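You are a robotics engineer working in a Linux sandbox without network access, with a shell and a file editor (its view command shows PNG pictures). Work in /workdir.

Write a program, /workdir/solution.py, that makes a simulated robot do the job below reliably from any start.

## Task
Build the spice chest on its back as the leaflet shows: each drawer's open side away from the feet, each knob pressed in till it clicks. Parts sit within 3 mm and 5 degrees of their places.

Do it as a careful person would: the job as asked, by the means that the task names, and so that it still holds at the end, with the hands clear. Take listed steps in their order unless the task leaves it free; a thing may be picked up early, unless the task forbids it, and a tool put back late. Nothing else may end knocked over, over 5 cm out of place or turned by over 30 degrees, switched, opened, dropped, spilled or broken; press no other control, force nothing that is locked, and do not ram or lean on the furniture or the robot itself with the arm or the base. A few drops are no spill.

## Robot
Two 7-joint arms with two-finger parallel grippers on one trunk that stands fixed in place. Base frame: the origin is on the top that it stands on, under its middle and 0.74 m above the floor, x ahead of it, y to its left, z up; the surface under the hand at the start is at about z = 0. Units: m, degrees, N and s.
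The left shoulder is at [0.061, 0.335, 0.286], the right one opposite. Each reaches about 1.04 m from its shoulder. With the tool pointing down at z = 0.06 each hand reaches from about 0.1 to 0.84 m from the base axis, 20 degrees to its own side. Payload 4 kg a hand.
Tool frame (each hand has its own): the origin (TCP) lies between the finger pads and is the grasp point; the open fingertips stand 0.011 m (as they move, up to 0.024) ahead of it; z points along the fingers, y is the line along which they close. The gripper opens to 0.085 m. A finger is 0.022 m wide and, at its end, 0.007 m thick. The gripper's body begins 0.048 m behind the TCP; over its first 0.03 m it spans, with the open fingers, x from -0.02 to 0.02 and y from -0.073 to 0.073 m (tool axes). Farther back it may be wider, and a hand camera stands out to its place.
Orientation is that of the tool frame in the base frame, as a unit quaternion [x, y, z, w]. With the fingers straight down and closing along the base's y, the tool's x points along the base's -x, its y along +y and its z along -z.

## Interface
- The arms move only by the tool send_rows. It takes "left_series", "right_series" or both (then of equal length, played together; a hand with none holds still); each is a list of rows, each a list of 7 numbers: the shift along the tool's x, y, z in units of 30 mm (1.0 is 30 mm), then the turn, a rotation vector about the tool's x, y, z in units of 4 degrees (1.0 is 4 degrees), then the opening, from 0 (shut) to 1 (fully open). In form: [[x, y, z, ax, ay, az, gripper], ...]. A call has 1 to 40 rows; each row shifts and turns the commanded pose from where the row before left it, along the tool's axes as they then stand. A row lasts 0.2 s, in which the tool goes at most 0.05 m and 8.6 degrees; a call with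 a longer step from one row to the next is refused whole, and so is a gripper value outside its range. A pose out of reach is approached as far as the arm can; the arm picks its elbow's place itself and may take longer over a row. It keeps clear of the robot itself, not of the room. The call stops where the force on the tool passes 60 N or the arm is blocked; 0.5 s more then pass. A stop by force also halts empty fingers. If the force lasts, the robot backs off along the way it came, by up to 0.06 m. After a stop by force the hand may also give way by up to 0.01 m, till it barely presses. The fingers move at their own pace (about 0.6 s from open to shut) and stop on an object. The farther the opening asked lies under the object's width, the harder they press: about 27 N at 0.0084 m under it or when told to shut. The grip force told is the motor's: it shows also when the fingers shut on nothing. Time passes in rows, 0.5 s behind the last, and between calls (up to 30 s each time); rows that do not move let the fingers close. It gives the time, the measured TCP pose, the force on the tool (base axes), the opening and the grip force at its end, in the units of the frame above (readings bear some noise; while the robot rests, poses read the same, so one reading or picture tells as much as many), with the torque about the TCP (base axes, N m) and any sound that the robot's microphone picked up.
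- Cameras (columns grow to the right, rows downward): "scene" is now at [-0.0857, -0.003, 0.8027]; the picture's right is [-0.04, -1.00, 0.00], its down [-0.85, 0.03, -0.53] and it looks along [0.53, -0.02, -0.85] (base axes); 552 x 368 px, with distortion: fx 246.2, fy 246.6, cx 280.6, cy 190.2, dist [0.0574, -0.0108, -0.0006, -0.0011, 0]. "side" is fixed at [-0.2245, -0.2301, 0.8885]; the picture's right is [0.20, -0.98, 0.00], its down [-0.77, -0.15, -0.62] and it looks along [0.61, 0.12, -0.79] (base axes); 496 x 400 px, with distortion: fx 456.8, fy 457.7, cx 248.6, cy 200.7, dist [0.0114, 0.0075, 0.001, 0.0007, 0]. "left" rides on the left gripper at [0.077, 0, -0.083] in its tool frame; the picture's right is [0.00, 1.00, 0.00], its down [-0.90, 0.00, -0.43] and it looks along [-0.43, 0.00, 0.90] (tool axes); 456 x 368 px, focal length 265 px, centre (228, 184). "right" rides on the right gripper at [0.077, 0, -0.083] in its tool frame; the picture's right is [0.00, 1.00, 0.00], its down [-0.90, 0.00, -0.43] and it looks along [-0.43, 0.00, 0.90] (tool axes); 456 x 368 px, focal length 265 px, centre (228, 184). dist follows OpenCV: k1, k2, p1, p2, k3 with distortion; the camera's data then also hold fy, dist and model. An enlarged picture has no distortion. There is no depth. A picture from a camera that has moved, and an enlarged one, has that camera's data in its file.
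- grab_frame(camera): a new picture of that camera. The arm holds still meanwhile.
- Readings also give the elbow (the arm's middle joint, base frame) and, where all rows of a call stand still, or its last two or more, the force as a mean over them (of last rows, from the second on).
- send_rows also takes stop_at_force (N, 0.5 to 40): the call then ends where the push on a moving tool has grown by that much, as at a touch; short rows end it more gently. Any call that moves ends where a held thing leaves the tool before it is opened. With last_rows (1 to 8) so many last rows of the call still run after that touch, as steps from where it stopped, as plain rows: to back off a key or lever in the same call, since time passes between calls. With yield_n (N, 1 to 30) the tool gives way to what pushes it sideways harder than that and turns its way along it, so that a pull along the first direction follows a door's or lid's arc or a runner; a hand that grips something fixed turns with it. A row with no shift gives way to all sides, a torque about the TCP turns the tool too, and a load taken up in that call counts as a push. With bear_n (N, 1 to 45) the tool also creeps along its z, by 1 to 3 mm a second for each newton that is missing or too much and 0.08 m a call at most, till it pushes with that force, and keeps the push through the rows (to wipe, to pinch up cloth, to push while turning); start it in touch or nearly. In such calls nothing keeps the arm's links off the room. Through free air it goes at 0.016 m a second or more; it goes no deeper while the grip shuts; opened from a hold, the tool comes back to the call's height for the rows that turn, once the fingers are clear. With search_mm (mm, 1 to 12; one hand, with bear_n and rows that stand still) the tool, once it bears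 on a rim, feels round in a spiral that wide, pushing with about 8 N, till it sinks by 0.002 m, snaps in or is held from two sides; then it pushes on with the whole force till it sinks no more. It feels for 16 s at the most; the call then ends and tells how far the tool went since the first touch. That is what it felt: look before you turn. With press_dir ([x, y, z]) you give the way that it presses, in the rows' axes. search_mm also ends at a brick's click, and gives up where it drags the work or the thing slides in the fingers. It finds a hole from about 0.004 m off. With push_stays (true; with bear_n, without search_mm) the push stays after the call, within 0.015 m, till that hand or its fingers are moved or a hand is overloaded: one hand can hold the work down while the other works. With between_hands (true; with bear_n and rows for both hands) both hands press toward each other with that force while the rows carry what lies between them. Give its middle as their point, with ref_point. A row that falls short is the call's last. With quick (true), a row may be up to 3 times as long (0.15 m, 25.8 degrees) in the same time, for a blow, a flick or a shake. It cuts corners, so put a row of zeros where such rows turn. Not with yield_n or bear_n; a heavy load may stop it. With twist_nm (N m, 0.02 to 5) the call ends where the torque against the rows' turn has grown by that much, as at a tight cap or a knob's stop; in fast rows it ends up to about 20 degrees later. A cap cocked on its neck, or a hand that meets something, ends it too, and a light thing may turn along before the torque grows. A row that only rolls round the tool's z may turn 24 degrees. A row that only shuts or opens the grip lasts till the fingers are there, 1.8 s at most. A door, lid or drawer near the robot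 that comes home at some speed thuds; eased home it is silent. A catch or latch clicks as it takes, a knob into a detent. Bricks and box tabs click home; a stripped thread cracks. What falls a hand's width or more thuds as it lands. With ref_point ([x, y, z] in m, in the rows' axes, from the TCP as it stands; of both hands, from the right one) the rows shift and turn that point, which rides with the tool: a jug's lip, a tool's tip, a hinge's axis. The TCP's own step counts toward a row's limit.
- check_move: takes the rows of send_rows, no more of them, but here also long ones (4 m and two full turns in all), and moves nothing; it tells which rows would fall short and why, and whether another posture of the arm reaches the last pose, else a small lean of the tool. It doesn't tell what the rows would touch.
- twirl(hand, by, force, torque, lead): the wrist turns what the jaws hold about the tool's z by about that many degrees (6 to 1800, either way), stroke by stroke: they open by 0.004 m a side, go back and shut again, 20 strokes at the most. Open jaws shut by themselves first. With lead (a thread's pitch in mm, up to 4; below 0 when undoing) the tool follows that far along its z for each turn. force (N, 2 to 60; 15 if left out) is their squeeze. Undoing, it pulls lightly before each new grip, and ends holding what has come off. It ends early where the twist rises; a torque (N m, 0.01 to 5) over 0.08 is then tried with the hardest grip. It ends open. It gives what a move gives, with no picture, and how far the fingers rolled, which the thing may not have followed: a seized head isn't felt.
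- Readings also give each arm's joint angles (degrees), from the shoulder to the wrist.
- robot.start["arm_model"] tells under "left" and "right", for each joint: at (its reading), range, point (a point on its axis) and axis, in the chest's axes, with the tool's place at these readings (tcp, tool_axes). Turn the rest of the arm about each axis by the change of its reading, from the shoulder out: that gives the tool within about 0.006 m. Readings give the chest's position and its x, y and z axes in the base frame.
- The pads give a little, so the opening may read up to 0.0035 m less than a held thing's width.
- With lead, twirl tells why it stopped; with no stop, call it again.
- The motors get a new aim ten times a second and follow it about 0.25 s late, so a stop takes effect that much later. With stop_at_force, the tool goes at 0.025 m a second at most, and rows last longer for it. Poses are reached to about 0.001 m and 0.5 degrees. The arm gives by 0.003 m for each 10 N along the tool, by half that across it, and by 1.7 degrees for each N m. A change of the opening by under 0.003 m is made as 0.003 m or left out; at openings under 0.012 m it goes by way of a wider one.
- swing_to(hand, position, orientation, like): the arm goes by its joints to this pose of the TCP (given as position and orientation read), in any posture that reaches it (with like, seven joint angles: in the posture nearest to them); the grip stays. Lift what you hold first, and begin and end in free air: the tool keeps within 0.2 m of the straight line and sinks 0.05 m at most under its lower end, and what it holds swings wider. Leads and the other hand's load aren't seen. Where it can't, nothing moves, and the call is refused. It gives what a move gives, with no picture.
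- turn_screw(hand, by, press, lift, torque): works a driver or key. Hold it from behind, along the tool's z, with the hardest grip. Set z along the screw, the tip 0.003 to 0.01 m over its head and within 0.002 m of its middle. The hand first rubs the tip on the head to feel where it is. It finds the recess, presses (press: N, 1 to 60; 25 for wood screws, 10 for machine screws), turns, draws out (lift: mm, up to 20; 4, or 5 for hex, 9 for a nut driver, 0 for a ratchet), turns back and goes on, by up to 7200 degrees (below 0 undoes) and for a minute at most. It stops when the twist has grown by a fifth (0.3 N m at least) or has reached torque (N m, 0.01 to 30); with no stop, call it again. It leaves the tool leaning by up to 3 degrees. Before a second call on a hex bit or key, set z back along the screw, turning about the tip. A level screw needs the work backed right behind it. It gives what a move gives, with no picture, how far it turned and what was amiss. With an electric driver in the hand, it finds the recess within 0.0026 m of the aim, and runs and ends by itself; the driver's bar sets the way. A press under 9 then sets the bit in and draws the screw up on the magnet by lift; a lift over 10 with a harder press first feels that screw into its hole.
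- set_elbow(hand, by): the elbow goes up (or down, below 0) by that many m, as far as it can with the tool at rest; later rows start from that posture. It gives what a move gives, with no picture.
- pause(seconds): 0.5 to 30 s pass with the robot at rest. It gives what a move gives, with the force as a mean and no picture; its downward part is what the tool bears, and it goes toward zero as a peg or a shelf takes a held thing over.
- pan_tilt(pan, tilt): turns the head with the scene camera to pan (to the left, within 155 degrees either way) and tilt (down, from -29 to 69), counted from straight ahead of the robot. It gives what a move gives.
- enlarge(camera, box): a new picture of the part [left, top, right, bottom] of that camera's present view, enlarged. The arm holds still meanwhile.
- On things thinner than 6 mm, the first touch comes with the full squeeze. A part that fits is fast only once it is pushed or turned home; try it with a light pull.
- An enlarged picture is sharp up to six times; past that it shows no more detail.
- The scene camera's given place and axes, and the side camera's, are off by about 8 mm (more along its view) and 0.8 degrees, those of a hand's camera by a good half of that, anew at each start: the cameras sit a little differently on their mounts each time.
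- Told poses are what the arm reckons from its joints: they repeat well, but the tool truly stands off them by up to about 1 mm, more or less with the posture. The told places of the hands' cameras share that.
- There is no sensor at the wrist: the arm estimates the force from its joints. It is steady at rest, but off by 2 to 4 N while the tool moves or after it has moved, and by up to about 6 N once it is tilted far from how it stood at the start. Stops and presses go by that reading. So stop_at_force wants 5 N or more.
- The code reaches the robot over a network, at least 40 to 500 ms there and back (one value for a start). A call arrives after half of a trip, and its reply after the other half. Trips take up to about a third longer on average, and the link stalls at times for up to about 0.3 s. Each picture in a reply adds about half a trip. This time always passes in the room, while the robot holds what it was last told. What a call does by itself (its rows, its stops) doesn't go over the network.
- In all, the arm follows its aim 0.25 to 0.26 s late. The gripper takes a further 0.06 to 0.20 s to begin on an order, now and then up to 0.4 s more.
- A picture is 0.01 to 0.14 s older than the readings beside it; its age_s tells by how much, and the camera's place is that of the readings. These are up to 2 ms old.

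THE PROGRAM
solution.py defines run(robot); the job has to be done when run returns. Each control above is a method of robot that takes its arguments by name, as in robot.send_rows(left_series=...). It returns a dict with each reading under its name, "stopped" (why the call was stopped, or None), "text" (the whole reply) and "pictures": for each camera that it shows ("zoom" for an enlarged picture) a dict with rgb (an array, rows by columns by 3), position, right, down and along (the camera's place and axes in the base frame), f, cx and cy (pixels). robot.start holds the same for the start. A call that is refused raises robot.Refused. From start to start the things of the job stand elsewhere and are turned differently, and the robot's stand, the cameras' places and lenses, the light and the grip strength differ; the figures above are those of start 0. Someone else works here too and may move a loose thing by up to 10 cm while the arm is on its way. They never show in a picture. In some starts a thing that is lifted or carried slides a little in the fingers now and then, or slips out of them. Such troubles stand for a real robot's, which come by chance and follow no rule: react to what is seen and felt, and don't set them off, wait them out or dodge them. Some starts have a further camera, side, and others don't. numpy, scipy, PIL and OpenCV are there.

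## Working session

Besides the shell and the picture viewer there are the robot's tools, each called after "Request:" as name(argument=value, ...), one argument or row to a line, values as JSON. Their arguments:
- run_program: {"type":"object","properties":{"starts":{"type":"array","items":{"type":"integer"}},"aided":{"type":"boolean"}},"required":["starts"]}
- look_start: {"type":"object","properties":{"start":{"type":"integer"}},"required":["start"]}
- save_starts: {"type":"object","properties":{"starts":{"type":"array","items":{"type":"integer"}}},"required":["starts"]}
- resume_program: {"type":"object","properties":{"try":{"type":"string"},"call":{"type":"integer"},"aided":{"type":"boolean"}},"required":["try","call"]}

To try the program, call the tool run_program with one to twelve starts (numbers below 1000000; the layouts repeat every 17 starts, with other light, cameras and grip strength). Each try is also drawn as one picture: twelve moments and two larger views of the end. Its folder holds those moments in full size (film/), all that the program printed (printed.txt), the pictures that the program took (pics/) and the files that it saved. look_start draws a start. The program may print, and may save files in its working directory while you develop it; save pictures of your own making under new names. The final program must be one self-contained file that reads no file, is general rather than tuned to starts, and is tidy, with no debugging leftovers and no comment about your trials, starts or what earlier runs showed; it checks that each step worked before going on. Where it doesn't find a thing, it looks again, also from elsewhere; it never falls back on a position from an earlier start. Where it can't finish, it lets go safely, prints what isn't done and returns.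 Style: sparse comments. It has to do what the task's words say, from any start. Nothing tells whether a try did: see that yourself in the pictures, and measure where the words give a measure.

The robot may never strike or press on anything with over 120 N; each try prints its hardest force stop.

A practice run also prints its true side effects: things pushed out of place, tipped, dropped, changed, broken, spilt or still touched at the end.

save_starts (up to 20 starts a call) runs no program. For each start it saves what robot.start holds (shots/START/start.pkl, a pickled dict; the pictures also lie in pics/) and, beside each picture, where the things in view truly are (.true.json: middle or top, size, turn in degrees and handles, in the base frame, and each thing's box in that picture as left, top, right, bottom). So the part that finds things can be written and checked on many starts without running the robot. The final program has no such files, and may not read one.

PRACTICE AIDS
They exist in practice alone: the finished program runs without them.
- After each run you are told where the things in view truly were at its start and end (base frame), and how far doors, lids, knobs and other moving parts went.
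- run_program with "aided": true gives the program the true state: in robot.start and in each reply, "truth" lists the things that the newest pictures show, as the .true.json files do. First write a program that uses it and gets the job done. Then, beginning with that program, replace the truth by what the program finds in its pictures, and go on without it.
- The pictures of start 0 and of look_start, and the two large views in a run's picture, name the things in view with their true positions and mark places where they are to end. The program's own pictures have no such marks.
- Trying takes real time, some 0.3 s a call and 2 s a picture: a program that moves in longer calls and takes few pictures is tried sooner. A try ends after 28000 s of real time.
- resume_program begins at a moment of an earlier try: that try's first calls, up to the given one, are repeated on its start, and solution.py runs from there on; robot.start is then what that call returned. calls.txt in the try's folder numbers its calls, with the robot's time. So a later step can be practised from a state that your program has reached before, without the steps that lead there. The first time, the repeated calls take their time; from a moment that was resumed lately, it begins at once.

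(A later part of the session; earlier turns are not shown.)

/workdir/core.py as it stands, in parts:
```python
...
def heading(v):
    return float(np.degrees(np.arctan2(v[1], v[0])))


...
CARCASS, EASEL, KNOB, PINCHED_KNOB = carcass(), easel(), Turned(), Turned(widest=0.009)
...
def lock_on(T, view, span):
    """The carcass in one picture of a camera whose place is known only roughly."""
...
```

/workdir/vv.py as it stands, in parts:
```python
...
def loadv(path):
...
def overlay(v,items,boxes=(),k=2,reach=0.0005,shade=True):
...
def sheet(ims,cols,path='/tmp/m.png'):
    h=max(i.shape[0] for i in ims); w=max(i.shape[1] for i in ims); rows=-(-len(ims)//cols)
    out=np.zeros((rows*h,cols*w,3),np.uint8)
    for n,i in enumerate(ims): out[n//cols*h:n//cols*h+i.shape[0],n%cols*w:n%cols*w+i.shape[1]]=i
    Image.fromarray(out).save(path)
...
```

```bash
cd /workdir && cat src/d_vision.py src/f_find.py
```

```text
# ---------------------------------------------------------------- pictures

ON_TABLE = (0.01, 0.01, 0.0002, 0.001, 0.001, 0.2)
UNCALIBRATED = (0.01, 0.01, 0.008, 0.015, 0.015, 0.1)
LYING = (0.0003, 0.01, 0.01, 0.3, 0.06, 0.001)
FIXED = (1e-6,) * 6
AREA = (-0.2, -0.62, 1.02, 0.78)


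class Camera:
    def __init__(self, name, picture):
        self.name, self.f = name, picture['f']
        self.centre, self.size = np.array([picture['cx'], picture['cy']]), np.array(picture['rgb'].shape[1::-1])
        self.told, self.mount = None, np.eye(4)
        self.doubt = np.repeat((0.008, 0.014) if name == 'scene' else (0.005, 0.008), 3)
        self.tint = np.zeros(2)

    def learn_tint(self, views, boxes=()):
        """The bare top's colour, as the commonest pale tint in front of the robot."""
        grid = np.stack(np.meshgrid(np.arange(0.05, 0.48, 0.006), np.arange(-0.3, 0.4, 0.006), 0), -1).reshape(-1, 3)
        tints = np.vstack([view.sample(np.dstack(view.chroma()[:2]), view.project(grid)[None])[0][view.sees(grid, boxes)]
                           for view in views])
        self.tint = np.zeros(2)
        for radius in (0.3, 0.1, 0.06, 0.04, 0.04):
            self.tint = np.median(tints[norm(tints - self.tint, axis=1) < radius], axis=0)

    def frame(self, points, zoom):
        """The part of the picture to enlarge so as to show the points."""
        if points is None:
            return [0, 0, *self.size.tolist()]
        X = apply(inv(self.told @ self.mount), points)
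        pixels = np.clip(X[:, :2] / np.maximum(X[:, 2:], 0.01) * self.f + self.centre, 0, self.size)
        size = self.size * np.clip(((np.ptp(pixels, axis=0) + 12) / self.size).max(), 1 / zoom, 1)
        corner = np.clip((pixels.min(0) + pixels.max(0) - size) / 2, 0, self.size - size)
        return np.r_[corner, corner + size].round().astype(int).tolist()


class View:
    """A picture with its camera's pose, and for each pixel the depth at which the robot stands in the way."""

    def __init__(self, picture, camera, spheres, opening=None):
        self.camera, self.rgb = camera, picture['rgb']
        axes = np.array([picture['right'], picture['down'], picture['along']], float).T
        self.told = rigid(Rotation.from_matrix(axes).as_matrix(), picture['position'])
        camera.told = self.told
        self.f, self.centre = picture['f'], np.array([picture['cx'], picture['cy']]) - 0.5
        self.size = np.array(self.rgb.shape[1::-1])
        self.image = cv2.GaussianBlur(self.rgb.astype(np.float32), (0, 0), 0.7)
        self.tool = self.told @ inv(CAMERA)
        self.fingers = [] if opening is None else [box.moved(self.tool) for box in finger_boxes(opening)]
        rays, centres = unit(self.rays(4)), apply(inv(self.T), spheres[:, :3])
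        along = rays @ centres.T
        met = (along > 0) & ((centres ** 2).sum(1) - along ** 2 < (1.1 * spheres[:, 3]) ** 2)
        self.clear = self.spread(np.where(met, along * rays[..., 2:], 9).min(2, initial=9))

    @property
    def T(self):
        return self.told @ self.camera.mount

    def rays(self, step):
        """The rays through a coarse grid of pixels, in the camera's frame."""
        grid = np.dstack(np.meshgrid(*[np.arange((step - 1) / 2, n, step) for n in self.size]))
        return np.dstack([(grid - self.centre) / self.f, np.ones(grid.shape[:2])])

    def spread(self, coarse):
        return cv2.resize(coarse.astype(np.float32), self.size.tolist(), interpolation=cv2.INTER_NEAREST)

    def project(self, X):
        X = apply(inv(self.T), X)
        return X[..., :2] / np.maximum(X[..., 2:], 0.005) * self.f + self.centre

    def onto(self, pixels, z):
        """Where the pixels' rays meet the level z."""
        rays = np.c_[(np.array(pixels, float) - self.centre) / self.f, np.ones(len(pixels))] @ self.T[:3, :3].T
        return self.T[:3, 3] + rays * ((z - self.T[2, 3]) / np.minimum(rays[:, 2:], -0.02))

    def sample(self, image, pixels, outside=0.0):
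        pixels = np.clip(pixels, -9, 9999).astype(np.float32)
        return cv2.remap(image, pixels[..., 0], pixels[..., 1], cv2.INTER_LINEAR, borderValue=outside)

    def sees(self, X, boxes=()):
        pixels = self.project(X)
        seen = ((pixels > 3) & (pixels < self.size - 4)).all(1)
        seen &= self.sample(self.clear, pixels[None])[0] > apply(inv(self.T), X)[:, 2]
        for box in list(boxes) + self.fingers:
            seen &= ~box.hides(self.T[:3, 3], X)
        return seen

    def mask(self, boxes=(), grow=0.003):
        mask = (self.clear > 8).astype(np.uint8)
        for box in list(boxes) + self.fingers:
            corners = box.corners(grow)
            if apply(inv(self.T), corners)[:, 2].min() > 0.01:
                cv2.fillConvexPoly(mask, cv2.convexHull(self.project(corners).round().astype(np.int32)), 0)
        return mask

    def chroma(self):
        light = np.log(self.image + 4)
        return light[..., 0] - light[..., 1], light[..., 1] - light[..., 2], light[..., 1]

    def colour(self, name):
        red, yellow, light = self.chroma()
        red, yellow = red - self.camera.tint[0], yellow - self.camera.tint[1]
        grey = (abs(red) < 0.09) & (abs(yellow) < 0.08)
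        if name == 'bare':
            return grey
        if name == 'brown':
            return (red > 0.17) & (red + yellow > 0.3) & (red > 0.75 * yellow)
        if name == 'cream':
            return ((red + yellow > 0.08) & (red > -0.04) & (red < 0.26) & (yellow < 0.36)) | (self.image[..., 1] > 235)
        return ((red < -0.12) & ('green' in name)) | ((red > 0.38) & (red > 0.8 * yellow) & ('red' in name))

    def empty(self):
        """Where the picture shows no wood."""
        return (self.colour('bare') | self.colour('green')) & (self.image[..., 1] < 235)

    def find_edges(self, pixels, normals, reach):
        """Offsets along the normals to the best edge within reach, and that edge's contrast."""
        steps = np.arange(-reach - 1, reach + 1.01, 0.5)
        along = normals[:, ::-1] * (-1, 1)
        probes = pixels[:, None] + steps[:, None] * normals[:, None]
        profile = sum(self.sample(self.image, np.clip(probes + side * along[:, None], 0, self.size - 1))
                      for side in (-1.5, 0, 1.5)) / 3
        slope = norm(profile[:, 2:] - profile[:, :-2], axis=2)
        peak = (slope[:, 1:-1] >= slope[:, 2:]) & (slope[:, 1:-1] >= slope[:, :-2])
        merit = peak * np.sqrt(slope[:, 1:-1]) * np.exp(-0.8 * (steps[2:-2] / reach) ** 2)
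        best, rows = merit.argmax(1), np.arange(len(slope))
        a, b, c = (slope[rows, best + k] for k in range(3))
        return steps[best + 2] + 0.25 * (a - c) / np.minimum(a - 2 * b + c, -1e-6), b * (merit.max(1) > 0)


def outline(shape, T, view, boxes):
    """The shape's visible edge points, their pixels, the edges' normals there, and pixels per metre."""
    points, tangents = shape.edges(apply(inv(T), view.T[:3, 3]))
    pixels = view.project(apply(T, points))
    along = view.project(apply(T, points + 1e-4 * tangents)) - pixels
    scale = view.f / norm(view.T[:3, 3] - apply(T, shape.bounds.T[:3, 3]))
    if len(points):
        usable = view.sees(apply(T, points), boxes) & (norm(along, axis=1) > 0.25e-4 * scale)
        if usable.sum() > 4:
            return points[usable], pixels[usable], unit(along[usable])[:, ::-1] * (-1, 1), scale


def observe(shape, T, view, boxes, reach):
    """Pairs the shape's visible edge points with edges in the picture."""
    seen = outline(shape, T, view, boxes)
    if seen:
        points, pixels, normals, scale = seen
        offset, contrast = view.find_edges(pixels, normals, np.clip(np.ceil(reach * scale), 2, 40))
        return points, pixels + offset[:, None] * normals, normals, contrast > 3.5


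def sharpest(shape, poses, views, boxes, blur, above=-1.0):
    """The pose with most contrast across the shape's edges; the middle one of the poses tells which edges show."""
    T = poses[len(poses) // 2]
    score = -1e-4 * norm(poses[:, :3, 3] - T[:3, 3], axis=1)
    for view in views:
        points, tangents = shape.edges(apply(inv(T), view.T[:3, 3]))
        usable = view.sees(apply(T, points), boxes) & (points[:, 2] > above)
        if usable.sum() > 4:
            pixels, ahead = (view.project(apply_each(poses, X[usable])) for X in (points, points + 1e-4 * tangents))
            across = unit(ahead - pixels)[..., ::-1] * (-1, 1) * max(1.2, blur * view.f / norm(view.T[:3, 3] - T[:3, 3]))
            left, right = (view.sample(view.image, np.clip(pixels + side, 0, view.size - 1)) for side in (across, -across))
            score = score + np.sqrt(np.minimum(norm(left - right, axis=2), 50)).sum(1)
    return poses[score.argmax()]


def slide(shape, T, views, boxes=(), span=0.012, turn=4.0):
    """The best of the poses that are shifted over the top by up to span, and turned by up to so many degrees."""
    steps, base = np.linspace(-span, span, 2 * int(np.clip(span / 0.0015, 4, 8)) + 1), levelled(T, T[2, 3])
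    shifts = np.array([shift(x, y) for x in steps for y in steps])
    turns = np.array([spin('z', yaw) for yaw in np.linspace(-turn, turn, 5)])
    poses = base @ (shifts[:, None] @ turns).reshape(-1, 4, 4) @ inv(base) @ T
    return sharpest(shape, poses, views, boxes, 0.8 * (steps[1] - steps[0]))


def adjust(T, prior, pairs, doubt, cameras=(), rounds=3):
    """Robust least squares on paired edges, for the pose and for the mounts of the given cameras."""
    weights = 1 / np.concatenate([doubt] + [camera.doubt for camera in cameras]) ** 2
    for _ in range(rounds):
        errors, rows = [], []
        for view, (points, targets, normals, found) in pairs:
            points, targets, normals = points[found], targets[found], normals[found]
            relative = inv(view.T) @ T
            X = apply(relative, points)
            errors.append(((X[:, :2] / X[:, 2:] * view.f + view.centre - targets) * normals).sum(1))
            g = view.f / X[:, 2:] * np.c_[normals, -(normals * X[:, :2]).sum(1) / X[:, 2]]
            local = g @ relative[:3, :3]
            rows.append(np.hstack([local, np.cross(points, local)] + [
                np.c_[g, np.cross(X, g)] * -float(camera is view.camera) for camera in cameras]))
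        spread = np.concatenate([np.full(len(e), max(0.4, 2 * np.median(abs(e)))) for e in errors])
        error, J = np.concatenate(errors), np.vstack(rows)
        weight = 1 / (1 + (error / spread) ** 2) ** 2 / (2 * spread) ** 2
        offset = np.concatenate([untwist(inv(prior) @ T)] + [untwist(camera.mount) for camera in cameras])
        step = -np.linalg.solve(J.T @ (J * weight[:, None]) + np.diag(weights),
                                J.T @ (weight * error) + weights * offset).reshape(-1, 6)
        T = T @ twist(step[0])
        for camera, change in zip(cameras, step[1:]):
            camera.mount = camera.mount @ twist(change)
    return T, errors


def fit(shape, T, views, boxes=(), reach=0.004, doubt=ON_TABLE, cameras=(), slack=0.0005):
    """Moves the shape till its edges lie on the pictures'; returns the pose and the share of edge that does."""
    prior = T
    for factor in (1, 1, 0.7, 0.45, 0.3, 0.2, 0.1):
        seen = [(view, observe(shape, T, view, boxes, max(reach * factor, 1.5 * slack))) for view in views]
        seen = [(view, found) for view, found in seen if found]
        pairs = [(view, found) for view, found in seen if found[3].sum() > 3]
        if not pairs:
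            return T, 0.0
        T, errors = adjust(T, prior, pairs, doubt, cameras)
    near = [abs(e) < max(0.8, slack * view.f / norm(view.T[:3, 3] - T[:3, 3])) for e, (view, _) in zip(errors, pairs)]
    return T, np.concatenate(near).sum() / max(sum(len(found[0]) for _, found in seen), 25)


def levelled(T, z=0.0):
    return flat(*T[:2, 3], heading(T[:3, 0]), z)


class Plan:
    """A grid over the top on which the views vote for what stands where."""

    def __init__(self, area=AREA, cell=0.003):
        self.cell, self.corner = cell, np.array(area[:2])
        self.xy = np.stack(np.meshgrid(np.arange(area[0], area[2], cell), np.arange(area[1], area[3], cell)), -1)

    def votes(self, views, colour, heights, boxes=(), grow=0.003):
        """1 where all views show the colour at all the heights, down to -1; 0 where nothing is seen."""
        yes, seen = 0, 0
        for view in views:
            mask = view.mask(boxes, grow)
            signs = (np.where(view.colour(colour), 1, -1) * mask.astype(int)).astype(np.float32)
            layers = np.array([view.sample(signs, view.project(np.dstack([self.xy, np.full(self.xy.shape[:2], z)])))
                               for z in heights])
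            against, weight = (layers < -0.5).any(0), (abs(layers) > 0.5).mean(0)
            seen = seen + np.where(against, 1, weight)
            yes = yes + weight * ~against
        agreed = np.clip((yes / np.maximum(seen, 1e-6) - 0.6) / 0.3, -1, 1)
        return (agreed * np.minimum(seen, 1)).astype(np.float32)

    def matches(self, votes, a, b, least, ring=0.009, turn=3.0):
        """Rectangles of half sizes a and b that are filled and stand free: (score, pose), best first."""
        n = int(np.hypot(a + ring, b + ring) / self.cell) + 1
        rows, columns = np.nonzero(votes > 0.3)
        if not len(rows):
            return []
        window = np.s_[max(rows.min() - n, 0):rows.max() + n, max(columns.min() - n, 0):columns.max() + n]
        votes, xy = votes[window], self.xy[window]
        u, v = np.meshgrid(*[np.arange(-n, n + 1) * self.cell] * 2)
        best, yaws = np.full(votes.shape, -9.0), np.zeros(votes.shape)
        for yaw in np.arange(0, 180, turn):
            c, s = np.cos(np.radians(yaw)), np.sin(np.radians(yaw))
            out = np.maximum(abs(c * u + s * v) - a, abs(c * v - s * u) - b)
            inner = np.clip(0.5 - out / self.cell, 0, 1)
            outer = np.clip(0.5 - (out - ring) / self.cell, 0, 1) - inner
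            kernel = (inner / inner.sum() - outer / outer.sum()) / 2
            score = cv2.filter2D(votes, -1, kernel.astype(np.float32), borderType=cv2.BORDER_CONSTANT)
            yaws[score > best] = yaw
            best = np.maximum(best, score)
        found = []
        while best.max() > least and len(found) < 12:
            peak = np.unravel_index(best.argmax(), best.shape)
            found.append((float(best[peak]), flat(*xy[peak], yaws[peak])))
            best[Box(found[-1][1], (a, b, 1)).distance(np.dstack([xy, 0 * best])) < 0.01] = -9
        return found


# ---------------------------------------------------------------- telling the parts

def lock_on(T, view, span):
    """The carcass in one picture of a camera whose place is known only roughly."""
    best = (T, 0.0)
    for rise in (0, 0.006, -0.006, 0.012, -0.012, 0.018, -0.018):
        guess = shift(*unit(view.T[:3, 3] - T[:3, 3]) * rise) @ T
        best = max(best, fit(CARCASS, slide(CARCASS, guess, [view], span=span), [view], reach=0.004, doubt=UNCALIBRATED),
                   key=lambda found: found[1])
        if best[1] > 0.9:
            break
    return best


def find_carcass(view, plan):
    matches = plan.matches(plan.votes([view], 'red', (0.01, 0.08)), 0.095, 0.095, 0.5, ring=0.016)
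    fits = [lock_on(T @ spin('z', yaw), view, 0.012) for _, T in matches[:2] for yaw in (0, 90, 180, 270)]
    return max(fits, key=lambda found: found[1], default=(None, 0.0))


def calibrate(T, views, doubt=ON_TABLE):
    """Finds how a camera sits on its mount from its pictures of the carcass, and the carcass's pose."""
    locks = [(view, *lock_on(T, view, 0.024)) for view in views]
    pairs = [(view, observe(CARCASS, own, view, (), 0.001)) for view, own, share in locks if share > 0.8]
    if len(pairs) < min(3, len(views)):
        return T, 0.0
    T = adjust(T, T, pairs, doubt, [views[0].camera], rounds=15)[0]
    return fit(CARCASS, levelled(T), [view for view, _ in pairs], (), 0.002, doubt, [views[0].camera])


def find_easel(view):
    """Searches for the pose at which the leaflet's ten drawings stand out from the paper beside them."""
    drawings = list(itertools.product((0.128, 0.218), (-0.15, -0.05, 0.05, 0.15))) + [(0.046, -0.1), (0.046, 0.1)]
    probes = apply(LEAN, [(x, y + aside, 0) for aside in (0, -0.05, 0.05) for x, y in drawings])
    red, yellow, _ = view.chroma()
    warmth = cv2.GaussianBlur(red + yellow, (0, 0), 0.008 * view.f)
    spots = np.stack(np.meshgrid(np.arange(0.1, 0.9, 0.012), np.arange(-0.6, 0.7, 0.012), 0), -1).reshape(-1, 3)
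    best = (0.0, None)
    for yaw in range(-120, 121, 3):
        pixels = view.project(spots[:, None] + apply(spin('z', yaw), probes))
        on, left, right = view.sample(warmth, pixels).reshape(len(spots), 3, -1).swapaxes(0, 1)
        scores = np.clip((on - np.maximum(left, right)) / 0.2, -1, 1).mean(1)
        if scores.max() > best[0]:
            best = (scores.max(), flat(*spots[scores.argmax(), :2], yaw))
    if best[0] < 0.4:
        return None, best[0]
    return fit(EASEL, best[1], [view], reach=0.008, doubt=(0.006, 0.006, 0.003, 0.005, 0.005, 0.02))[0], best[0]


def settle(shape, T, views, boxes, span=0.008):
    return fit(shape, slide(shape, T, views, boxes, span), views, boxes, reach=0.003, slack=0.0008)


def apart(things, least):
    """The things, best first, without those that lie on a better one."""
    kept = []
    for thing in things:
        if all(other.shape.bounds.moved(other.T).distance(thing.middle) > least for other in kept):
            kept.append(thing)
    return kept


def find_holes(view, boxes, plan):
    """Dark spots in cream faces at the height of a standing drawer: rows of x, y and how dark."""
    pixels = view.project(np.dstack([plan.xy, np.full(plan.xy.shape[:2], DEPTH)]))
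    light = cv2.GaussianBlur(view.sample(view.chroma()[2], pixels), (0, 0), 0.0015 / plan.cell)
    cream = view.sample((view.colour('cream') * view.mask(boxes)).astype(np.float32), pixels)
    n = round(0.011 / plan.cell)
    ring = cv2.circle(np.zeros((2 * n + 1, 2 * n + 1), np.uint8), (n, n), n, 1)
    dark = (cv2.erode(light, ring) - light) * (cv2.erode(cream, ring) > 0.5)
    spots = (dark > 0.2) & (dark == cv2.dilate(dark, np.ones_like(ring)))
    return np.c_[plan.xy[spots], dark[spots]]


def find_drawers(views, boxes, plan):
    """Tries each kind of drawer round each hole, the plainest views first."""
    holes = [(view, x, y) for view in views for x, y, _ in find_holes(view, boxes, plan)]
    holes.sort(key=lambda hole: -hole[0].f * hole[0].T[2, 3] / norm(hole[0].T[:3, 3] - (*hole[1:], DEPTH)) ** 2)
    found = []
    for view, x, y in holes[:60]:
        if all(share < 0.85 or shape.bounds.moved(T).distance((x, y, 0.04)) > 0 for shape, T, share in found):
            for shape in DRAWERS:
                poses = np.array([flat(x, y, yaw) @ shift(-shape.holes[0]) for yaw in range(0, 360, 3)])
                T = sharpest(shape, poses, [view], boxes, 0.003, above=DEPTH - 0.002)
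                T, share = settle(shape, T, [view], boxes, 0.005)
                if share > 0.65 and view.sees(apply(T, shape.points), boxes).mean() > 0.6:
                    found.append((shape, T, share))
    found.sort(key=lambda each: -each[2] - 0.1 * (each[0] is LONG_DRAWER))
    return apart([Thing(shape, T) for shape, T, _ in found], 0.01)


def find_green(shape, views, boxes, plan):
    votes = plan.votes(views, 'green or red' if shape is RACK else 'green', (2 * shape.half[2] - 0.001,), boxes)
    votes = cv2.morphologyEx(votes, cv2.MORPH_CLOSE, np.ones((4, 4)))
    for _, T in plan.matches(votes, *shape.half[:2], 0.3)[:1]:
        T, share = settle(shape, T, views, boxes, 0.012)
        return Thing(shape, T), share
    return None, 0.0


def find_boards(rack, views, boxes):
    """Two of the rack's three slots hold a shelf, and the other one holds the dividers."""
    slots = [rack @ shift(0, y, FLOOR) for y in (-0.042, 0, 0.042)]
    shelves = [settle(DOUBLE_SHELF, T, views, boxes) for T in slots]
    order = np.argsort([share for _, share in shelves])
    found = [(DOUBLE_SHELF, *shelves[i]) for i in order[1:]]
    boxes = boxes + [DOUBLE_SHELF.bounds.moved(T) for _, T, _ in found]
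    pairs = [[(shape, *settle(shape, slots[order[0]] @ shift(x), views, boxes))
              for shape, x in ((WIDE_DIVIDER, -aside), (NARROW_DIVIDER, aside))] for aside in (-0.045, 0.045)]
    found += max(pairs, key=lambda pair: pair[0][2] + pair[1][2])
    return [Thing(shape, T) for shape, T, _ in found], min(share for _, _, share in found)


def face_steps(thing, side, view, boxes, places, heights):
    """The steps in brightness at upright lines on one long face, or None if the view does not show it."""
    eye = apply(inv(thing.T), view.T[:3, 3]) - (0, side * thing.shape.half[1], np.mean(heights))
    if side * unit(eye)[1] < 0.15 or abs(eye[0]) > 1.2 * abs(eye[1]) + 0.02:
        return None
    light, steps = view.chroma()[2], []
    for place in places:
        x, z = np.meshgrid(place + np.linspace(-0.003, 0.003, 13), np.linspace(*heights, 12))
        X = apply(thing.T, np.dstack([x, np.full(x.shape, side * thing.shape.half[1]), z]))
        rows = view.sees(X.reshape(-1, 3), boxes).reshape(x.shape).all(1)
        if rows.sum() < 5:
            return None
        profile = view.sample(light, view.project(X[rows]))
        steps.append(abs(np.median(profile[:, 5:] - profile[:, :-5], axis=0)).max())
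    return steps


def grooved(shelf, side, view, boxes, heights=(0.05, 0.075)):
    steps = face_steps(shelf, side, view, boxes, (-0.0045, 0.0045), heights)
    return steps and sum(steps) / 2


def hollow(drawer, side, view, boxes):
    a = drawer.shape.half[0] - 0.0065
    steps = face_steps(drawer, side, view, boxes, (-a, a), (0.025, 0.062))
    return steps and sum(steps) / 2


def find_knobs(views, boxes):
    found = []
    for view in views:
        count, labels, stats, centres = cv2.connectedComponentsWithStats(view.colour('brown') * view.mask(boxes))
        for label, spot in zip(range(1, count), view.onto(centres[1:], 0.01)):
            scale = view.f / apply(inv(view.T), spot)[2]
            if 2.2e-4 < stats[label, 4] / scale ** 2 < 7.5e-4 and (AREA[:2] < spot[:2]).all() and (spot[:2] < AREA[2:]).all():
                blob = (labels == label).astype(np.uint8)
                depth = cv2.distanceTransform(blob, cv2.DIST_L2, 5)
                head = np.argwhere(depth > 0.85 * depth.max()).mean(0)[::-1]
                pixels = np.argwhere(blob)[:, ::-1]
                far = norm(pixels - head, axis=1)
                head, tip = view.onto([head], 0.0104)[0], view.onto([pixels[far > 0.85 * far.max()].mean(0)], 0.005)[0]
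                T, share = fit(KNOB, lying(*head[:2], heading(tip - head)), [view], boxes, 0.003, LYING)
                if share > 0.66:
                    found.append((share + min(scale, 3000) / 1e4, Thing(KNOB, T)))
    return apart([knob for _, knob in sorted(found, key=lambda each: -each[0])], 0.003)
```

```bash
cd /workdir && cat src/e_rig.py; cat tail_dev.py; cat vv.py
```

```text
# ---------------------------------------------------------------- moving and looking

SWIVELS = np.radians((0, 35, -35))
SIGHT = np.array([-np.sin(np.radians(17.6)), 0, np.cos(np.radians(17.6))])
TALLEST = 0.094
ANYTHING = Box.between((-0.5, -0.9, 0), (1.2, 0.9, TALLEST))


def viewpoints(target, distances, leans, yaws=range(0, 360, 30)):
    """Tool poses whose camera sees the target along yaw, the sight line leaning from plumb by lean."""
    return [shift(*target) @ facing(yaw, lean - 17.6) @ shift(*-(CAMERA[:3, 3] + SIGHT * distance))
            for distance in distances for lean in leans for yaw in yaws]


def effort(q0, q1):
    return norm((q1 - q0) * (1, 1, 1, 1, 1, 1, 0.5))


def strain(q):
    """How awkward a posture is: a swivelled elbow, a straight or much turned wrist, a stretched arm."""
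    return abs(q[2]) + max(abs(q[4]) - 0.8, 0) + 4 * max(0.55 - q[5], 0) + 2 * max(0.5 - q[3], 0) + max(abs(q[0]) - 2, 0)


class Rig:
    """The robot among the things that it knows of."""

    def __init__(self, robot):
        self.robot = robot
        self.arms = [Arm(name, robot.start) for name in ('left', 'right')]
        self.cameras = {name: Camera(name, robot.start['pictures'][name]) for name in ('left', 'right', 'scene')}
        self.things, self.lost, self.doubted = [], [], []
        self.unknown = [Box.between((0.1, -0.8, 0), (1.2, 0.9, 0.28))]
        self.busy = self.arms[0]
        self.heard = ''

    def call(self, control, **arguments):
        reply = getattr(self.robot, control)(**arguments)
        self.heard += str(reply.get('heard', ''))
        for arm in self.arms:
            arm.read(reply)
        for arm in self.arms:
            if arm.held:
                arm.held.T = arm.T @ arm.hold
                told = arm.name + '_series' in arguments and 'left the tool' in (reply['stopped'] or '')
                if told or arm.opening < 0.004:
                    thing, arm.held, arm.aim = arm.held, None, arm.T
                    self.forget(thing)
                    raise Trouble(f'a {thing.shape.name} slipped out of the {arm.name} hand')
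        return reply

    def forget(self, thing):
        self.things.remove(thing)
        self.lost.append(thing)

    def other(self, arm):
        return self.arms[arm is self.arms[0]]

    def boxes(self, *left_out):
        left_out += tuple(arm.held for arm in self.arms)
        return [box for thing in self.things if thing not in left_out for box in thing.boxes()]

    def follow(self, arm, poses, rest=0, **options):
        """Sends the tool through the poses, and returns the reply."""
        poses = list(poses)
        poses += (poses[-1:] or [arm.aim]) * rest
        while poses:
            rows, poses = [], line(arm.aim, poses[0], 0.045, 8.3) + poses[1:]
            for T in poses[:40]:
                step = untwist(inv(arm.aim) @ T)
                rows.append(np.r_[step[:3] / 0.03, np.degrees(step[3:]) / 4, arm.grip / FULL_OPENING].tolist())
                arm.aim = T
            reply = self.call('send_rows', **{arm.name + '_series': rows}, **options)
            distance, angle = gap(arm.aim, arm.T)
            astray = reply['stopped'] or distance > 0.0015 or angle > 0.8
            arm.aim = arm.T if astray else blend(arm.aim, arm.T, 0.35)
            poses = [] if reply['stopped'] else poses[40:]
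        return reply

    def move(self, arm, T):
        """A straight move through free air."""
        for _ in range(3):
            reply = self.follow(arm, line(arm.aim, T, 0.02), rest=1)
            distance, angle = gap(arm.T, T)
            if reply['stopped']:
                raise Trouble(f'the {arm.name} arm was stopped: {reply["stopped"]}')
            if distance < 0.002 and angle < 1:
                return
        if distance > 0.003 or angle > 1.5:
            raise Trouble(f'the {arm.name} arm fell short')

    def centre(self, arm, T, point):
        """Moves to T, and on by the arm's least steps till this point of the tool is as near its place as can be."""
        self.move(arm, T)
        for _ in range(5):
            turn = np.degrees(Rotation.from_matrix(T[:3, :3] @ arm.T[:3, :3].T).as_rotvec())
            miss = (apply(T, point) - apply(arm.T, point)) * (1, 1, 0)
            turn, miss = np.sign(turn) * (abs(turn) > 0.38) * 0.5, np.sign(miss) * (abs(miss) > 0.00062) * 0.001
            if not turn.any() and not miss.any():
                break
            turned = twist(np.r_[0, 0, 0, np.radians(turn)])[:3, :3] @ arm.aim[:3, :3]
            self.follow(arm, [rigid(turned, arm.aim[:3, 3] + miss * (not turn.any()))], rest=1)
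        self.log('near', _, (apply(T, point) - apply(arm.T, point)) * 1000, untwist(inv(T) @ arm.T)[3:] * 57)

    def sink(self, arm, z, force, step=0.004):
        """Lowers the tool to the height z, or till it touches."""
        return self.feel(arm, raised(arm.aim, z - arm.aim[2, 3]), force, step)

    def feel(self, arm, T, force=8.0, step=0.004):
        """A slow straight move that ends at a touch; returns the reply."""
        return self.follow(arm, line(arm.aim, T, step), stop_at_force=force)

    def open(self, arm, opening):
        arm.grip = float(np.clip(opening, 0, FULL_OPENING))
        return self.follow(arm, [], rest=2)

    def room(self, arm, Q, opening, left_out=(), load=None, parked=True, margin=0.0):
        """The other arm counts as parked, if so asked, unless it holds something."""
        other = self.other(arm)
        boxes = self.boxes(*left_out) + self.unknown + (other.held.boxes() if other.held else [])
        boxes += [EASEL_BERTH.moved(thing.T) for thing in self.things if thing.shape is EASEL]
        spheres = other.spheres(other.parking if parked and not other.held else other.q)
        return arm.room(Q, opening, boxes, spheres, load, margin)

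    def postures(self, arm, options, opening, left_out=(), load=None):
        """For each option, a list of poses: joint angles that pass through them with room, or None."""
        options = np.array(options)
        found = [None] * len(options)
        for swivel in SWIVELS:
            wanted = np.array([i for i, Q in enumerate(found) if Q is None])
            if len(wanted):
                Q, usable = arm.solve(options[wanted].reshape(-1, 4, 4), swivel)
                Q = Q.reshape(len(wanted), -1, 7)
                usable = usable.reshape(len(wanted), -1).all(1) & (abs(np.diff(Q, axis=1)) < 0.9).all((1, 2))
                if usable.any():
                    room = self.room(arm, Q[usable].reshape(-1, 7), opening, left_out, load)
                    usable[usable] = room.reshape(usable.sum(), -1).min(1) > 0
                for i, path in zip(wanted[usable], Q[usable]):
                    found[i] = path
        return found

    def exits(self, arm, q, room):
        """Straight, free ways up from the posture q, each as its postures and their heights; the plumb one first."""
        T = arm.forward(q[None])[0][0]
        least, exits = min(room(q[None])[0], 0) - 0.001, []
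        for way in [(0, 0, 1), -T[:3, 2]] + [apply(spin('z', yaw), (0.4, 0, 1)) for yaw in range(0, 360, 60)]:
            shifts = np.arange(0, 0.5, 0.0125)[:, None] * unit(np.array(way, float))
            Q, free = arm.solve([shift(*each) @ T for each in shifts], seed=q)
            count = max(np.argmin(np.r_[free & arm.allows(Q, q) & (room(Q) > least), False]), 1)
            exits.append((Q[:count], T[2, 3] + shifts[:count, 2]))
            if exits[-1][1][-1] > 0.45:
                break
        return exits

    def route(self, arm, q, opening):
        """The lowest way to the posture q: up, across by the joints, and down; as postures."""
        room = lambda Q, margin=0.0: self.room(arm, Q, opening, load=arm.load(), parked=False, margin=margin)
        ends = [self.exits(arm, each, room) for each in (arm.q, q)]
        least = min(room(np.array([arm.q, q])).min(), 0) - 0.001
        lower, upper = sorted(exits[0][1][0] for exits in ends)
        heights = np.r_[lower, np.arange(lower + 0.03, upper, 0.04), np.arange(upper, max(upper, 0.45) + 0.06, 0.025)]
        tries = list(itertools.product((0.025, 0.008), np.outer((0, 0.25, 0.5), (0, -1, 0, 0.3, 0, 0.7, 0)), heights))
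        bows = np.random.default_rng(0).normal(size=(60, 7)) * (0.6, 0.3, 0, 0.4, 0.2, 0.3, 0.4)
        for margin, bow, height in tries + list(itertools.product([0.015], bows, (0.2, 0.3, 0.42))):
            best = [max(exits, key=lambda each: min(each[1][-1], height)) for exits in ends]
            up, down = (Q[:np.searchsorted(levels, height - 1e-6) + 1] for Q, levels in best)
            share = np.linspace(0, 1, int((abs(down[-1] - up[-1]) + 2 * abs(bow)).max() / 0.03) + 2)[:, None]
            across = up[-1] * (1 - share) + down[-1] * share + np.sin(np.pi * share) * bow
            if arm.allows(across, arm.q).all() and arm.lowest(across) > TALLEST + 0.012:
                if room(across, margin).min() > least:
                    return np.vstack([up[1:], across]), down[::-1]
        return None, None

    def sweep(self, arm, Q):
        """Takes the tool along these postures, a stretch at a time; whether it kept to them."""
        poses = list(arm.forward(Q)[0])
        rows, last = [], arm.aim
        for T, following in zip(poses, poses[1:] + [None]):
            if following is None or max(np.divide(gap(last, following), (0.03, 7))) > 1:
                rows += line(last, T, 0.04, 8)
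                last = T
        for stretch in np.array_split(np.array(rows), len(rows) // 16 + 1):
            reply = self.follow(arm, stretch, rest=1)
            self.log('swept', arm, gap(arm.T, stretch[-1]), Q[-1], reply['text'], reply['stopped'])
            if reply['stopped'] and 'near the robot' not in reply['stopped']:
                raise Trouble(f'the {arm.name} arm was stopped: {reply["stopped"]}')
            if reply['stopped'] or gap(arm.T, stretch[-1])[0] > 0.008:
                return False
        return True

    def travel(self, arm, q, opening=None, alone=False):
        """Goes round all known things to the posture q; the other arm makes way first, unless it holds something."""
        if not alone and not self.other(arm).held:
            self.park(self.other(arm))
            self.busy = arm
        if opening is not None:
            arm.grip = opening
        origin, opening = arm.q, arm.opening if opening is None else opening
        for _ in range(3):
            across, down = self.route(arm, q, opening)
            self.log('route', arm, across is not None, q)
            if across is None:
                self.back_out(arm)
            elif self.sweep(arm, across):
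                if abs(arm.q - down[0]).max() > np.radians(18):
                    self.straighten(arm, down[0])
                if len(down) == 1 or self.sweep(arm, down):
                    arm.origin = origin
                    return
        raise NoWay(f'the {arm.name} arm finds no way')

    def rise(self, arm, by):
        """Takes the hand up along the freest straight way."""
        height, room = arm.T[2, 3] + by, lambda Q: self.room(arm, Q, arm.opening, load=arm.load(), parked=False)
        Q, levels = max(self.exits(arm, arm.q, room), key=lambda each: min(each[1][-1], height))
        if by > 0:
            self.sweep(arm, Q[:np.searchsorted(levels, height) + 1])

    def back_out(self, arm):
        """Takes an arm that is hemmed in up, or back toward where it came from."""
        if arm.T[2, 3] < 0.2:
            return self.move(arm, raised(arm.T, 0.06))
        across, _ = self.route(arm, arm.origin, arm.opening)
        if across is not None:
            self.sweep(arm, across)

    def straighten(self, arm, q):
        """Brings the elbow and the wrist back to the planned posture."""
        T = arm.forward(q[None])[0][0]
        room = self.room(arm, np.linspace(arm.q, q, 9), arm.opening, load=arm.load(), parked=False)
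        if room.min() > min(room[0], room[-1], 0) - 0.004:
            with contextlib.suppress(self.robot.Refused):
                self.call('swing_to', hand=arm.name, position=T[:3, 3].tolist(), like=np.degrees(q).tolist(),
                          orientation=Rotation.from_matrix(T[:3, :3]).as_quat().tolist())
                arm.aim = arm.T

    def park(self, arm):
        if gap(arm.T, arm.forward(arm.parking[None])[0][0])[0] > 0.02:
            self.travel(arm, arm.parking, alone=True)

    def look(self, name, around=None, zoom=5.0):
        """A picture from a camera, enlarged round the given points if there are any."""
        arm = next((arm for arm in self.arms if arm.name == name), None)
        spheres = np.vstack([MAST[:12] * (1, 1, 1, 0.48)] + [each.spheres(each.q, each is not arm) for each in self.arms])
        camera = self.cameras[name]
        if around is None and arm:
            picture = self.robot.grab_frame(camera=name)['pictures'][name]
        else:
            camera.told = arm.T @ CAMERA if arm else camera.told
            picture = self.robot.enlarge(camera=name, box=camera.frame(around, zoom))['pictures']['zoom']
        return View(picture, camera, spheres, arm and arm.opening)

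    def vantages(self, poses, arms, opening):
        """The ways to bring a hand to one of the poses: the pose's index, the arm and its posture."""
        return [(i, arm, Q[0]) for arm in (arms or self.arms) if len(poses) and not arm.held
                for i, Q in enumerate(self.postures(arm, [[T] for T in poses], opening)) if Q is not None]

    def crossing(self, arm, q):
        """A cost for reaching close past the other arm's column."""
        hand = arm.forward(q[None])[0][0, :2, 3]
        return 80 * max(0.2 - norm(np.linspace(arm.base[:2], hand, 20) - self.other(arm).base[:2], axis=1).min(), 0)

    def toil(self, arm, q):
        return effort(arm.q, q) + 2 * strain(q) + self.crossing(arm, q) / 2 + (arm is not self.busy)

    def visit(self, poses, arms=None, opening=FULL_OPENING, penalties=None):
        """Brings a hand to the handiest of the poses; returns its arm, or None if all are out of reach."""
        penalties = np.zeros(len(poses)) if penalties is None else penalties
        choices = sorted(self.vantages(poses, arms, opening), key=lambda way: self.toil(*way[1:]) + penalties[way[0]])
        for _, arm, q in choices[:3]:
            with contextlib.suppress(NoWay):
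                self.travel(arm, q, opening)
                return arm


import io, os, pickle, sys, traceback
np.set_printoptions(suppress=True, linewidth=200, precision=2)
SHAPES = {s.name: s for s in (CARCASS, EASEL, KNOB, RACK, BLOCK) + BOARDS + DRAWERS}
class Spy:
    def __init__(s, robot):
        s._r = robot; s.start = dict(robot.start); s.Refused = robot.Refused; s.n = 0; s.last = robot.start
    def __getattr__(s, name):
        def f(**a):
            s.n += 1
            try: reply = getattr(s._r, name)(**a)
            except s.Refused as e:
                s.n -= 1; note('REFUSED', name, str(e)[:200]); raise
            if 'clock' in reply: s.last = reply
            if reply.get('stopped') or reply.get('heard'): note('  call', s.n, name, brief(reply['text']))
            return reply
        return f
LOG = open('log.txt', 'w')
def note(*a): print(*a, file=LOG, flush=True)
def brief(text): return ' '.join(l for l in text.split('\n') if not l.startswith(('left_', 'right_', 'chest', 'head', 'clock', 'left joints', 'right joints'))).replace('; the commanded pose is now the measured one', '')[:300]
def tellT(shape, T): return ((Thing(shape, T).middle * 1000).round(0).tolist(), round(heading(T[:3, 0])), round(np.degrees(np.arccos(np.clip(T[2, 2], -1, 1)))))
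def setting(name, default=None): return open('/workdir/' + name).read().strip() if os.path.exists('/workdir/' + name) else default
class Dev(Builder):
    def finish(s, first, last=None): return super().finish(first, int(setting('dev_last', 99)))
    views = []; states = {}; reviews = []
    def look(s, *a, **k):
        v = super().look(*a, **k); s.views.append((s.robot.n, v)); return v
    def truth(s, camera):
        tr = s.robot.grab_frame(camera=camera)['truth']; return tr['things'] if isinstance(tr, dict) else tr
    def state(s):
        return dict(things=[(t.shape.name, {k: v for k, v in t.__dict__.items() if k != 'shape'}) for t in s.things], cameras={n: dict(c.__dict__) for n, c in s.cameras.items()},
                    ground=getattr(s, 'ground', None), n=s.robot.n, grips=[a.grip for a in s.arms], busy=s.arms.index(s.busy))
    def log(s, what, *a):
        aided = 'truth' in s.robot.start
        if what == 'review': s.reviews.append((s.robot.n, a, s.state()))
        if what == 'step': s.states[a[0]] = pickle.dumps(s.state()); pickle.dump(s.states, open('states.pkl', 'wb'))
        if what in ('above', 'done'):
            if not aided or not os.path.exists('/workdir/dev_truth'): return
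            arm, seat = a
            tr = s.truth(arm.name)
            ch = [t for t in tr if 'carcass' in t['name']]
            if not ch: return
            C = flat(*ch[0]['centre'][:2], ch[0]['yaw']); P = C @ seat
            tr = [t for t in tr if 'carcass' not in t['name']]
            t = max(tr, key=lambda t: t['centre'][2] - 5 * norm(np.array(t['centre'][:2]) - P[:2, 3]))
            a = (t['name'], apply(inv(P), t['centre']) * 1000, (t['yaw'] - heading(P[:3, 0]) + 90) % 180 - 90, t.get('tilt'))
        if what == 'seek':
            a = (a[0].name, tellT(a[0], a[1])) + a[2:]
        if what in ('review', 'TROUBLE') and aided and s.lost:
            a += ('lost', [(t.shape.name, tellT(t.shape, t.T)) for t in s.lost])
            if what == 'review': a += tuple((t['name'], t['centre'], t['yaw'], t.get('tilt')) for t in s.truth('scene') if any(x.shape.name in t['name'] for x in s.lost))
        if what == 'chest': a = (a[0], a[1][:3, 3] * 1000, heading(a[1][:3, 0]))
        if what == 'down': a = a[1:]
        if what == 'route':
            if a[1]: return
            a = (a[0].name, 'NONE', np.degrees(a[0].q).round(), np.degrees(a[2]).round(), a[0].T[:3, 3], s.room(a[0], a[0].q[None], a[0].opening, load=a[0].load(), parked=False))
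        if what == 'swept':
            if a[1][0] < 0.005 and not a[4]: return
            a = (a[0].name, np.round(a[1], 3), np.degrees(a[0].q).round(), np.degrees(a[2]).round(), brief(a[3]))
        note(f'[{s.robot.n} {s.robot.last["clock"]:.0f}s]', what, *[round(float(x), 4) if isinstance(x, (float, np.floating)) else x for x in a])
def run(robot):
    spy = Spy(robot); resumed = robot.start['clock'] > 1
    if resumed:
        folder, step = open('/workdir/dev_resume').read().split()[:2]
        st = pickle.loads(pickle.load(open(f'/workdir/runs/{folder}/states.pkl', 'rb'))[int(step)])
        spy.start['pictures'] = {n: dict(f=1, cx=0, cy=0, rgb=np.zeros((2, 2, 3))) for n in st['cameras']}
    b = Dev(spy)
    try:
        if resumed:
            for n, c in st['cameras'].items(): b.cameras[n].__dict__.update(c)
            for name, d in st['things']:
                t = Thing(SHAPES[name], d['T']); t.__dict__.update(d); t.known = t.known or (t.shape not in DRAWERS and 'failures' not in d); b.things.append(t)
            b.easel, b.chest = b.things[:2]; b.unknown = []; b.ground = st['ground']; spy.n = st['n']; b.busy = b.arms[st['busy']]
            for arm, g in zip(b.arms, st['grips']): arm.grip = g
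            if os.path.exists('/workdir/dev_hook.py'): exec(open('/workdir/dev_hook.py').read(), globals(), locals())
            b.finish(int(step))
        else:
            b.build()
    except Exception:
        traceback.print_exc(file=LOG); print(traceback.format_exc()[-200:])
    note('calibration', [(untwist(c.mount) * (1000, 1000, 1000, 57, 57, 57)).round(2) for c in b.cameras.values()])
    pack = lambda k, x: cv2.imencode('.png', np.ascontiguousarray(x))[1] if k == 'rgb' else cv2.imencode('.png', (x * 5000).astype(np.uint16))[1] if k == 'clear' else x
    out = {'views': [(t, {k: pack(k, x) for k, x in v.__dict__.items() if k not in ('image', 'camera', 'fingers')}, v.camera.name, [(b_.T, b_.half) for b_ in v.fingers]) for t, v in b.views]}
    out['reviews'] = b.reviews
    out['cameras'] = {n: c.__dict__ for n, c in b.cameras.items()}
    out['things'] = [(t.shape.name, t.T, t.seat) for t in b.things]
    pickle.dump(out, open('views.pkl', 'wb'))
    print('clock', b.robot.last['clock'], 'calls', b.robot.n, 'pictures', len(b.views))
from core import *
import pickle,glob,sys,time
from PIL import Image
def loadv(path):
    d=pickle.load(open(path+'/views.pkl','rb')); cams={}
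    for n,c in d['cameras'].items():
        cams[n]=Camera.__new__(Camera); cams[n].__dict__.update(c)
    views=[]
    for tag,vd,name,fing in d['views']:
        v=View.__new__(View); v.__dict__.update(vd); v.rgb=cv2.imdecode(vd['rgb'],-1); v.clear=cv2.imdecode(vd['open'],-1).astype(np.float32)*9 if 'open' in vd else cv2.imdecode(vd['clear'],-1).astype(np.float32)/5000
        v.image=cv2.GaussianBlur(v.rgb.astype(np.float32),(0,0),0.7); v.camera=cams[name]; v.fingers=[Box(*b) for b in fing]; v.tag=tag
        views.append(v)
    return d,cams,views
def overlay(v,items,boxes=(),k=2,reach=0.0005,shade=True):
    im=(v.rgb*(.6+.4*v.mask()[...,None]) if shade else v.rgb).astype(np.uint8); im=cv2.resize(im,None,fx=k,fy=k,interpolation=cv2.INTER_CUBIC)
    for shape,T in items:
        o=observe(shape,T,v,boxes,reach)
        if o is None: continue
        px=v.project(apply(T,o[0])); e=abs(((px-o[1])*o[2]).sum(1)); sl=max(0.8,0.0003*v.f/norm(v.T[:3,3]-T[:3,3]))
        for p,ok,ee in zip(px,o[3],e):
            cv2.circle(im,tuple(((p+.5)*k-.5).round().astype(int)),1,(0,255,0) if ok and ee<sl else (255,0,255) if ok else (0,0,255),-1)
    return im
def sheet(ims,cols,path='/tmp/m.png'):
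    h=max(i.shape[0] for i in ims); w=max(i.shape[1] for i in ims); rows=-(-len(ims)//cols)
    out=np.zeros((rows*h,cols*w,3),np.uint8)
    for n,i in enumerate(ims): out[n//cols*h:n//cols*h+i.shape[0],n%cols*w:n%cols*w+i.shape[1]]=i
    Image.fromarray(out).save(path)
import json,os
def truth_of(start):
    out={}
    for f in glob.glob(f'/workdir/shots/{start%17}/pics/*.true.json'):
        for t in json.load(open(f))['things']: out[(t['name'],tuple(t['centre']))]=t
    return list(out.values())
SH={s.name: s for s in (CARCASS, EASEL, KNOB, RACK, BLOCK) + BOARDS + DRAWERS}
def things_of(d):
    out=[]
    for n,T,seat in d['things']:
        t=Thing(SH[n],T); t.seat=seat; out.append(t)
    return out
def wire(im,v,shape,T,col=(0,255,255),k=1):
    for box in shape.boxes:
        c=v.project(box.moved(T).corners())
        for i in range(8):
            for j in (1,2,4):
                if not i&j: cv2.line(im,tuple((c[i]*k).round().astype(int)),tuple((c[i|j]*k).round().astype(int)),col,1)
    return im
def tell(shape,T):
    th=Thing(shape,T); return (th.middle*1000).round(0).tolist(), round(heading(T[:3,0])), round(np.degrees(np.arccos(np.clip(T[2,2],-1,1))))
```

```bash
cd /workdir && cat > t_tmp.py <<'E'
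from vv import *
ims=[]
for f in ('026_start32','026_start33'):
    d,cams,views=loadv('runs/'+f)
    T=d['things'][1][1]
    print(f,T[:3,3],heading(T[:3,0]),[(v.tag,v.camera.name) for v in views])
    for v in views:
        if v.camera.name=='left' or v.camera.name=='right':
            T1,sh=lock_on(T,v,0.024)
            print(v.tag,v.camera.name,round(sh,2),(T1[:3,3]-T[:3,3]).round(4))
    vs=[v for v in views if v.camera.name==views[-1].camera.name][-8:]
    ims+=[overlay(v,[(CARCASS,lock_on(T,v,0.024)[0])],k=1) for v in vs[:8]]
sheet(ims,4)
E
OPENBLAS_NUM_THREADS=1 python3 t_tmp.py; tail -5 runs/026_start33/log.txt
```

```text
026_start32 [0.29373875 0.22700081 0.        ] -90.61424473331398 [(11, 'scene'), (12, 'scene'), (13, 'scene'), (14, 'scene'), (15, 'scene'), (16, 'scene'), (23, 'right'), (26, 'right'), (29, 'right'), (32, 'right'), (36, 'right'), (39, 'right'), (47, 'left'), (50, 'left'), (53, 'left'), (55, 'left'), (59, 'left'), (62, 'left'), (64, 'left'), (66, 'left')]
23 right 0.99 [-0.0001 -0.0001 -0.0003]
26 right 0.96 [ 0.      0.     -0.0004]
29 right 0.98 [-0.0003 -0.     -0.0004]
32 right 0.97 [ 0.0001 -0.0001 -0.0003]
36 right 0.52 [-0.0077 -0.0098 -0.0081]
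39 right 1.0 [ 0.021  -0.0005 -0.0001]
47 left 0.98 [-0.0012  0.0007 -0.0009]
50 left 0.98 [ 0.0014 -0.0002  0.0003]
53 left 0.91 [ 0.0021 -0.0005  0.0005]
55 left 0.98 [0.0012 0.0001 0.0003]
59 left 0.98 [ 0.002  -0.0026  0.0007]
62 left 0.95 [ 0.0013 -0.0001 -0.0001]
64 left 0.88 [ 0.0015 -0.0001  0.    ]
66 left 0.99 [ 0.0013  0.0003 -0.0003]
026_start33 [0.29454764 0.23030777 0.        ] -89.9021329819732 [(12, 'scene'), (13, 'scene'), (14, 'scene'), (15, 'scene'), (16, 'scene'), (17, 'scene'), (25, 'right'), (27, 'right'), (30, 'right'), (33, 'right'), (37, 'right'), (40, 'right'), (48, 'left'), (51, 'left'), (54, 'left'), (56, 'left'), (60, 'left'), (63, 'left'), (65, 'left'), (67, 'left')]
25 right 1.0 [ 0.     -0.0001 -0.    ]
27 right 0.98 [-0.0001  0.0001 -0.    ]
30 right 0.97 [ 0.     -0.0001  0.    ]
33 right 0.95 [0.0002 0.0002 0.    ]
37 right 0.65 [-0.0019  0.0003 -0.0003]
40 right 1.0 [-0.018   0.0023 -0.0003]
48 left 0.98 [-0.0015 -0.0001  0.0004]
51 left 0.98 [-0.0008  0.0013 -0.0001]
54 left 0.94 [-0.0006  0.0004  0.0007]
56 left 0.97 [-0.001   0.0009  0.0002]
60 left 0.98 [0.0003 0.0009 0.0005]
63 left 0.98 [-0.0009  0.0008  0.0007]
65 left 0.96 [-0.0012  0.0008  0.0005]
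67 left 0.98 [-0.001   0.0008  0.0011]
             ~~~~~~~~~~~^^^^^
  File "solution.py", line 1438, in circle
    raise Trouble(f'the {arm.name} camera does not make out the carcass')
<run_path>.Trouble: the left camera does not make out the carcass
calibration [array([-0.48, -3.21, 11.36, -0.02,  0.13, -0.26]), array([-0.42, -2.55, 10.39,  0.1 , -0.17, -0.73]), array([0., 0., 0., 0., 0., 0.])]
```

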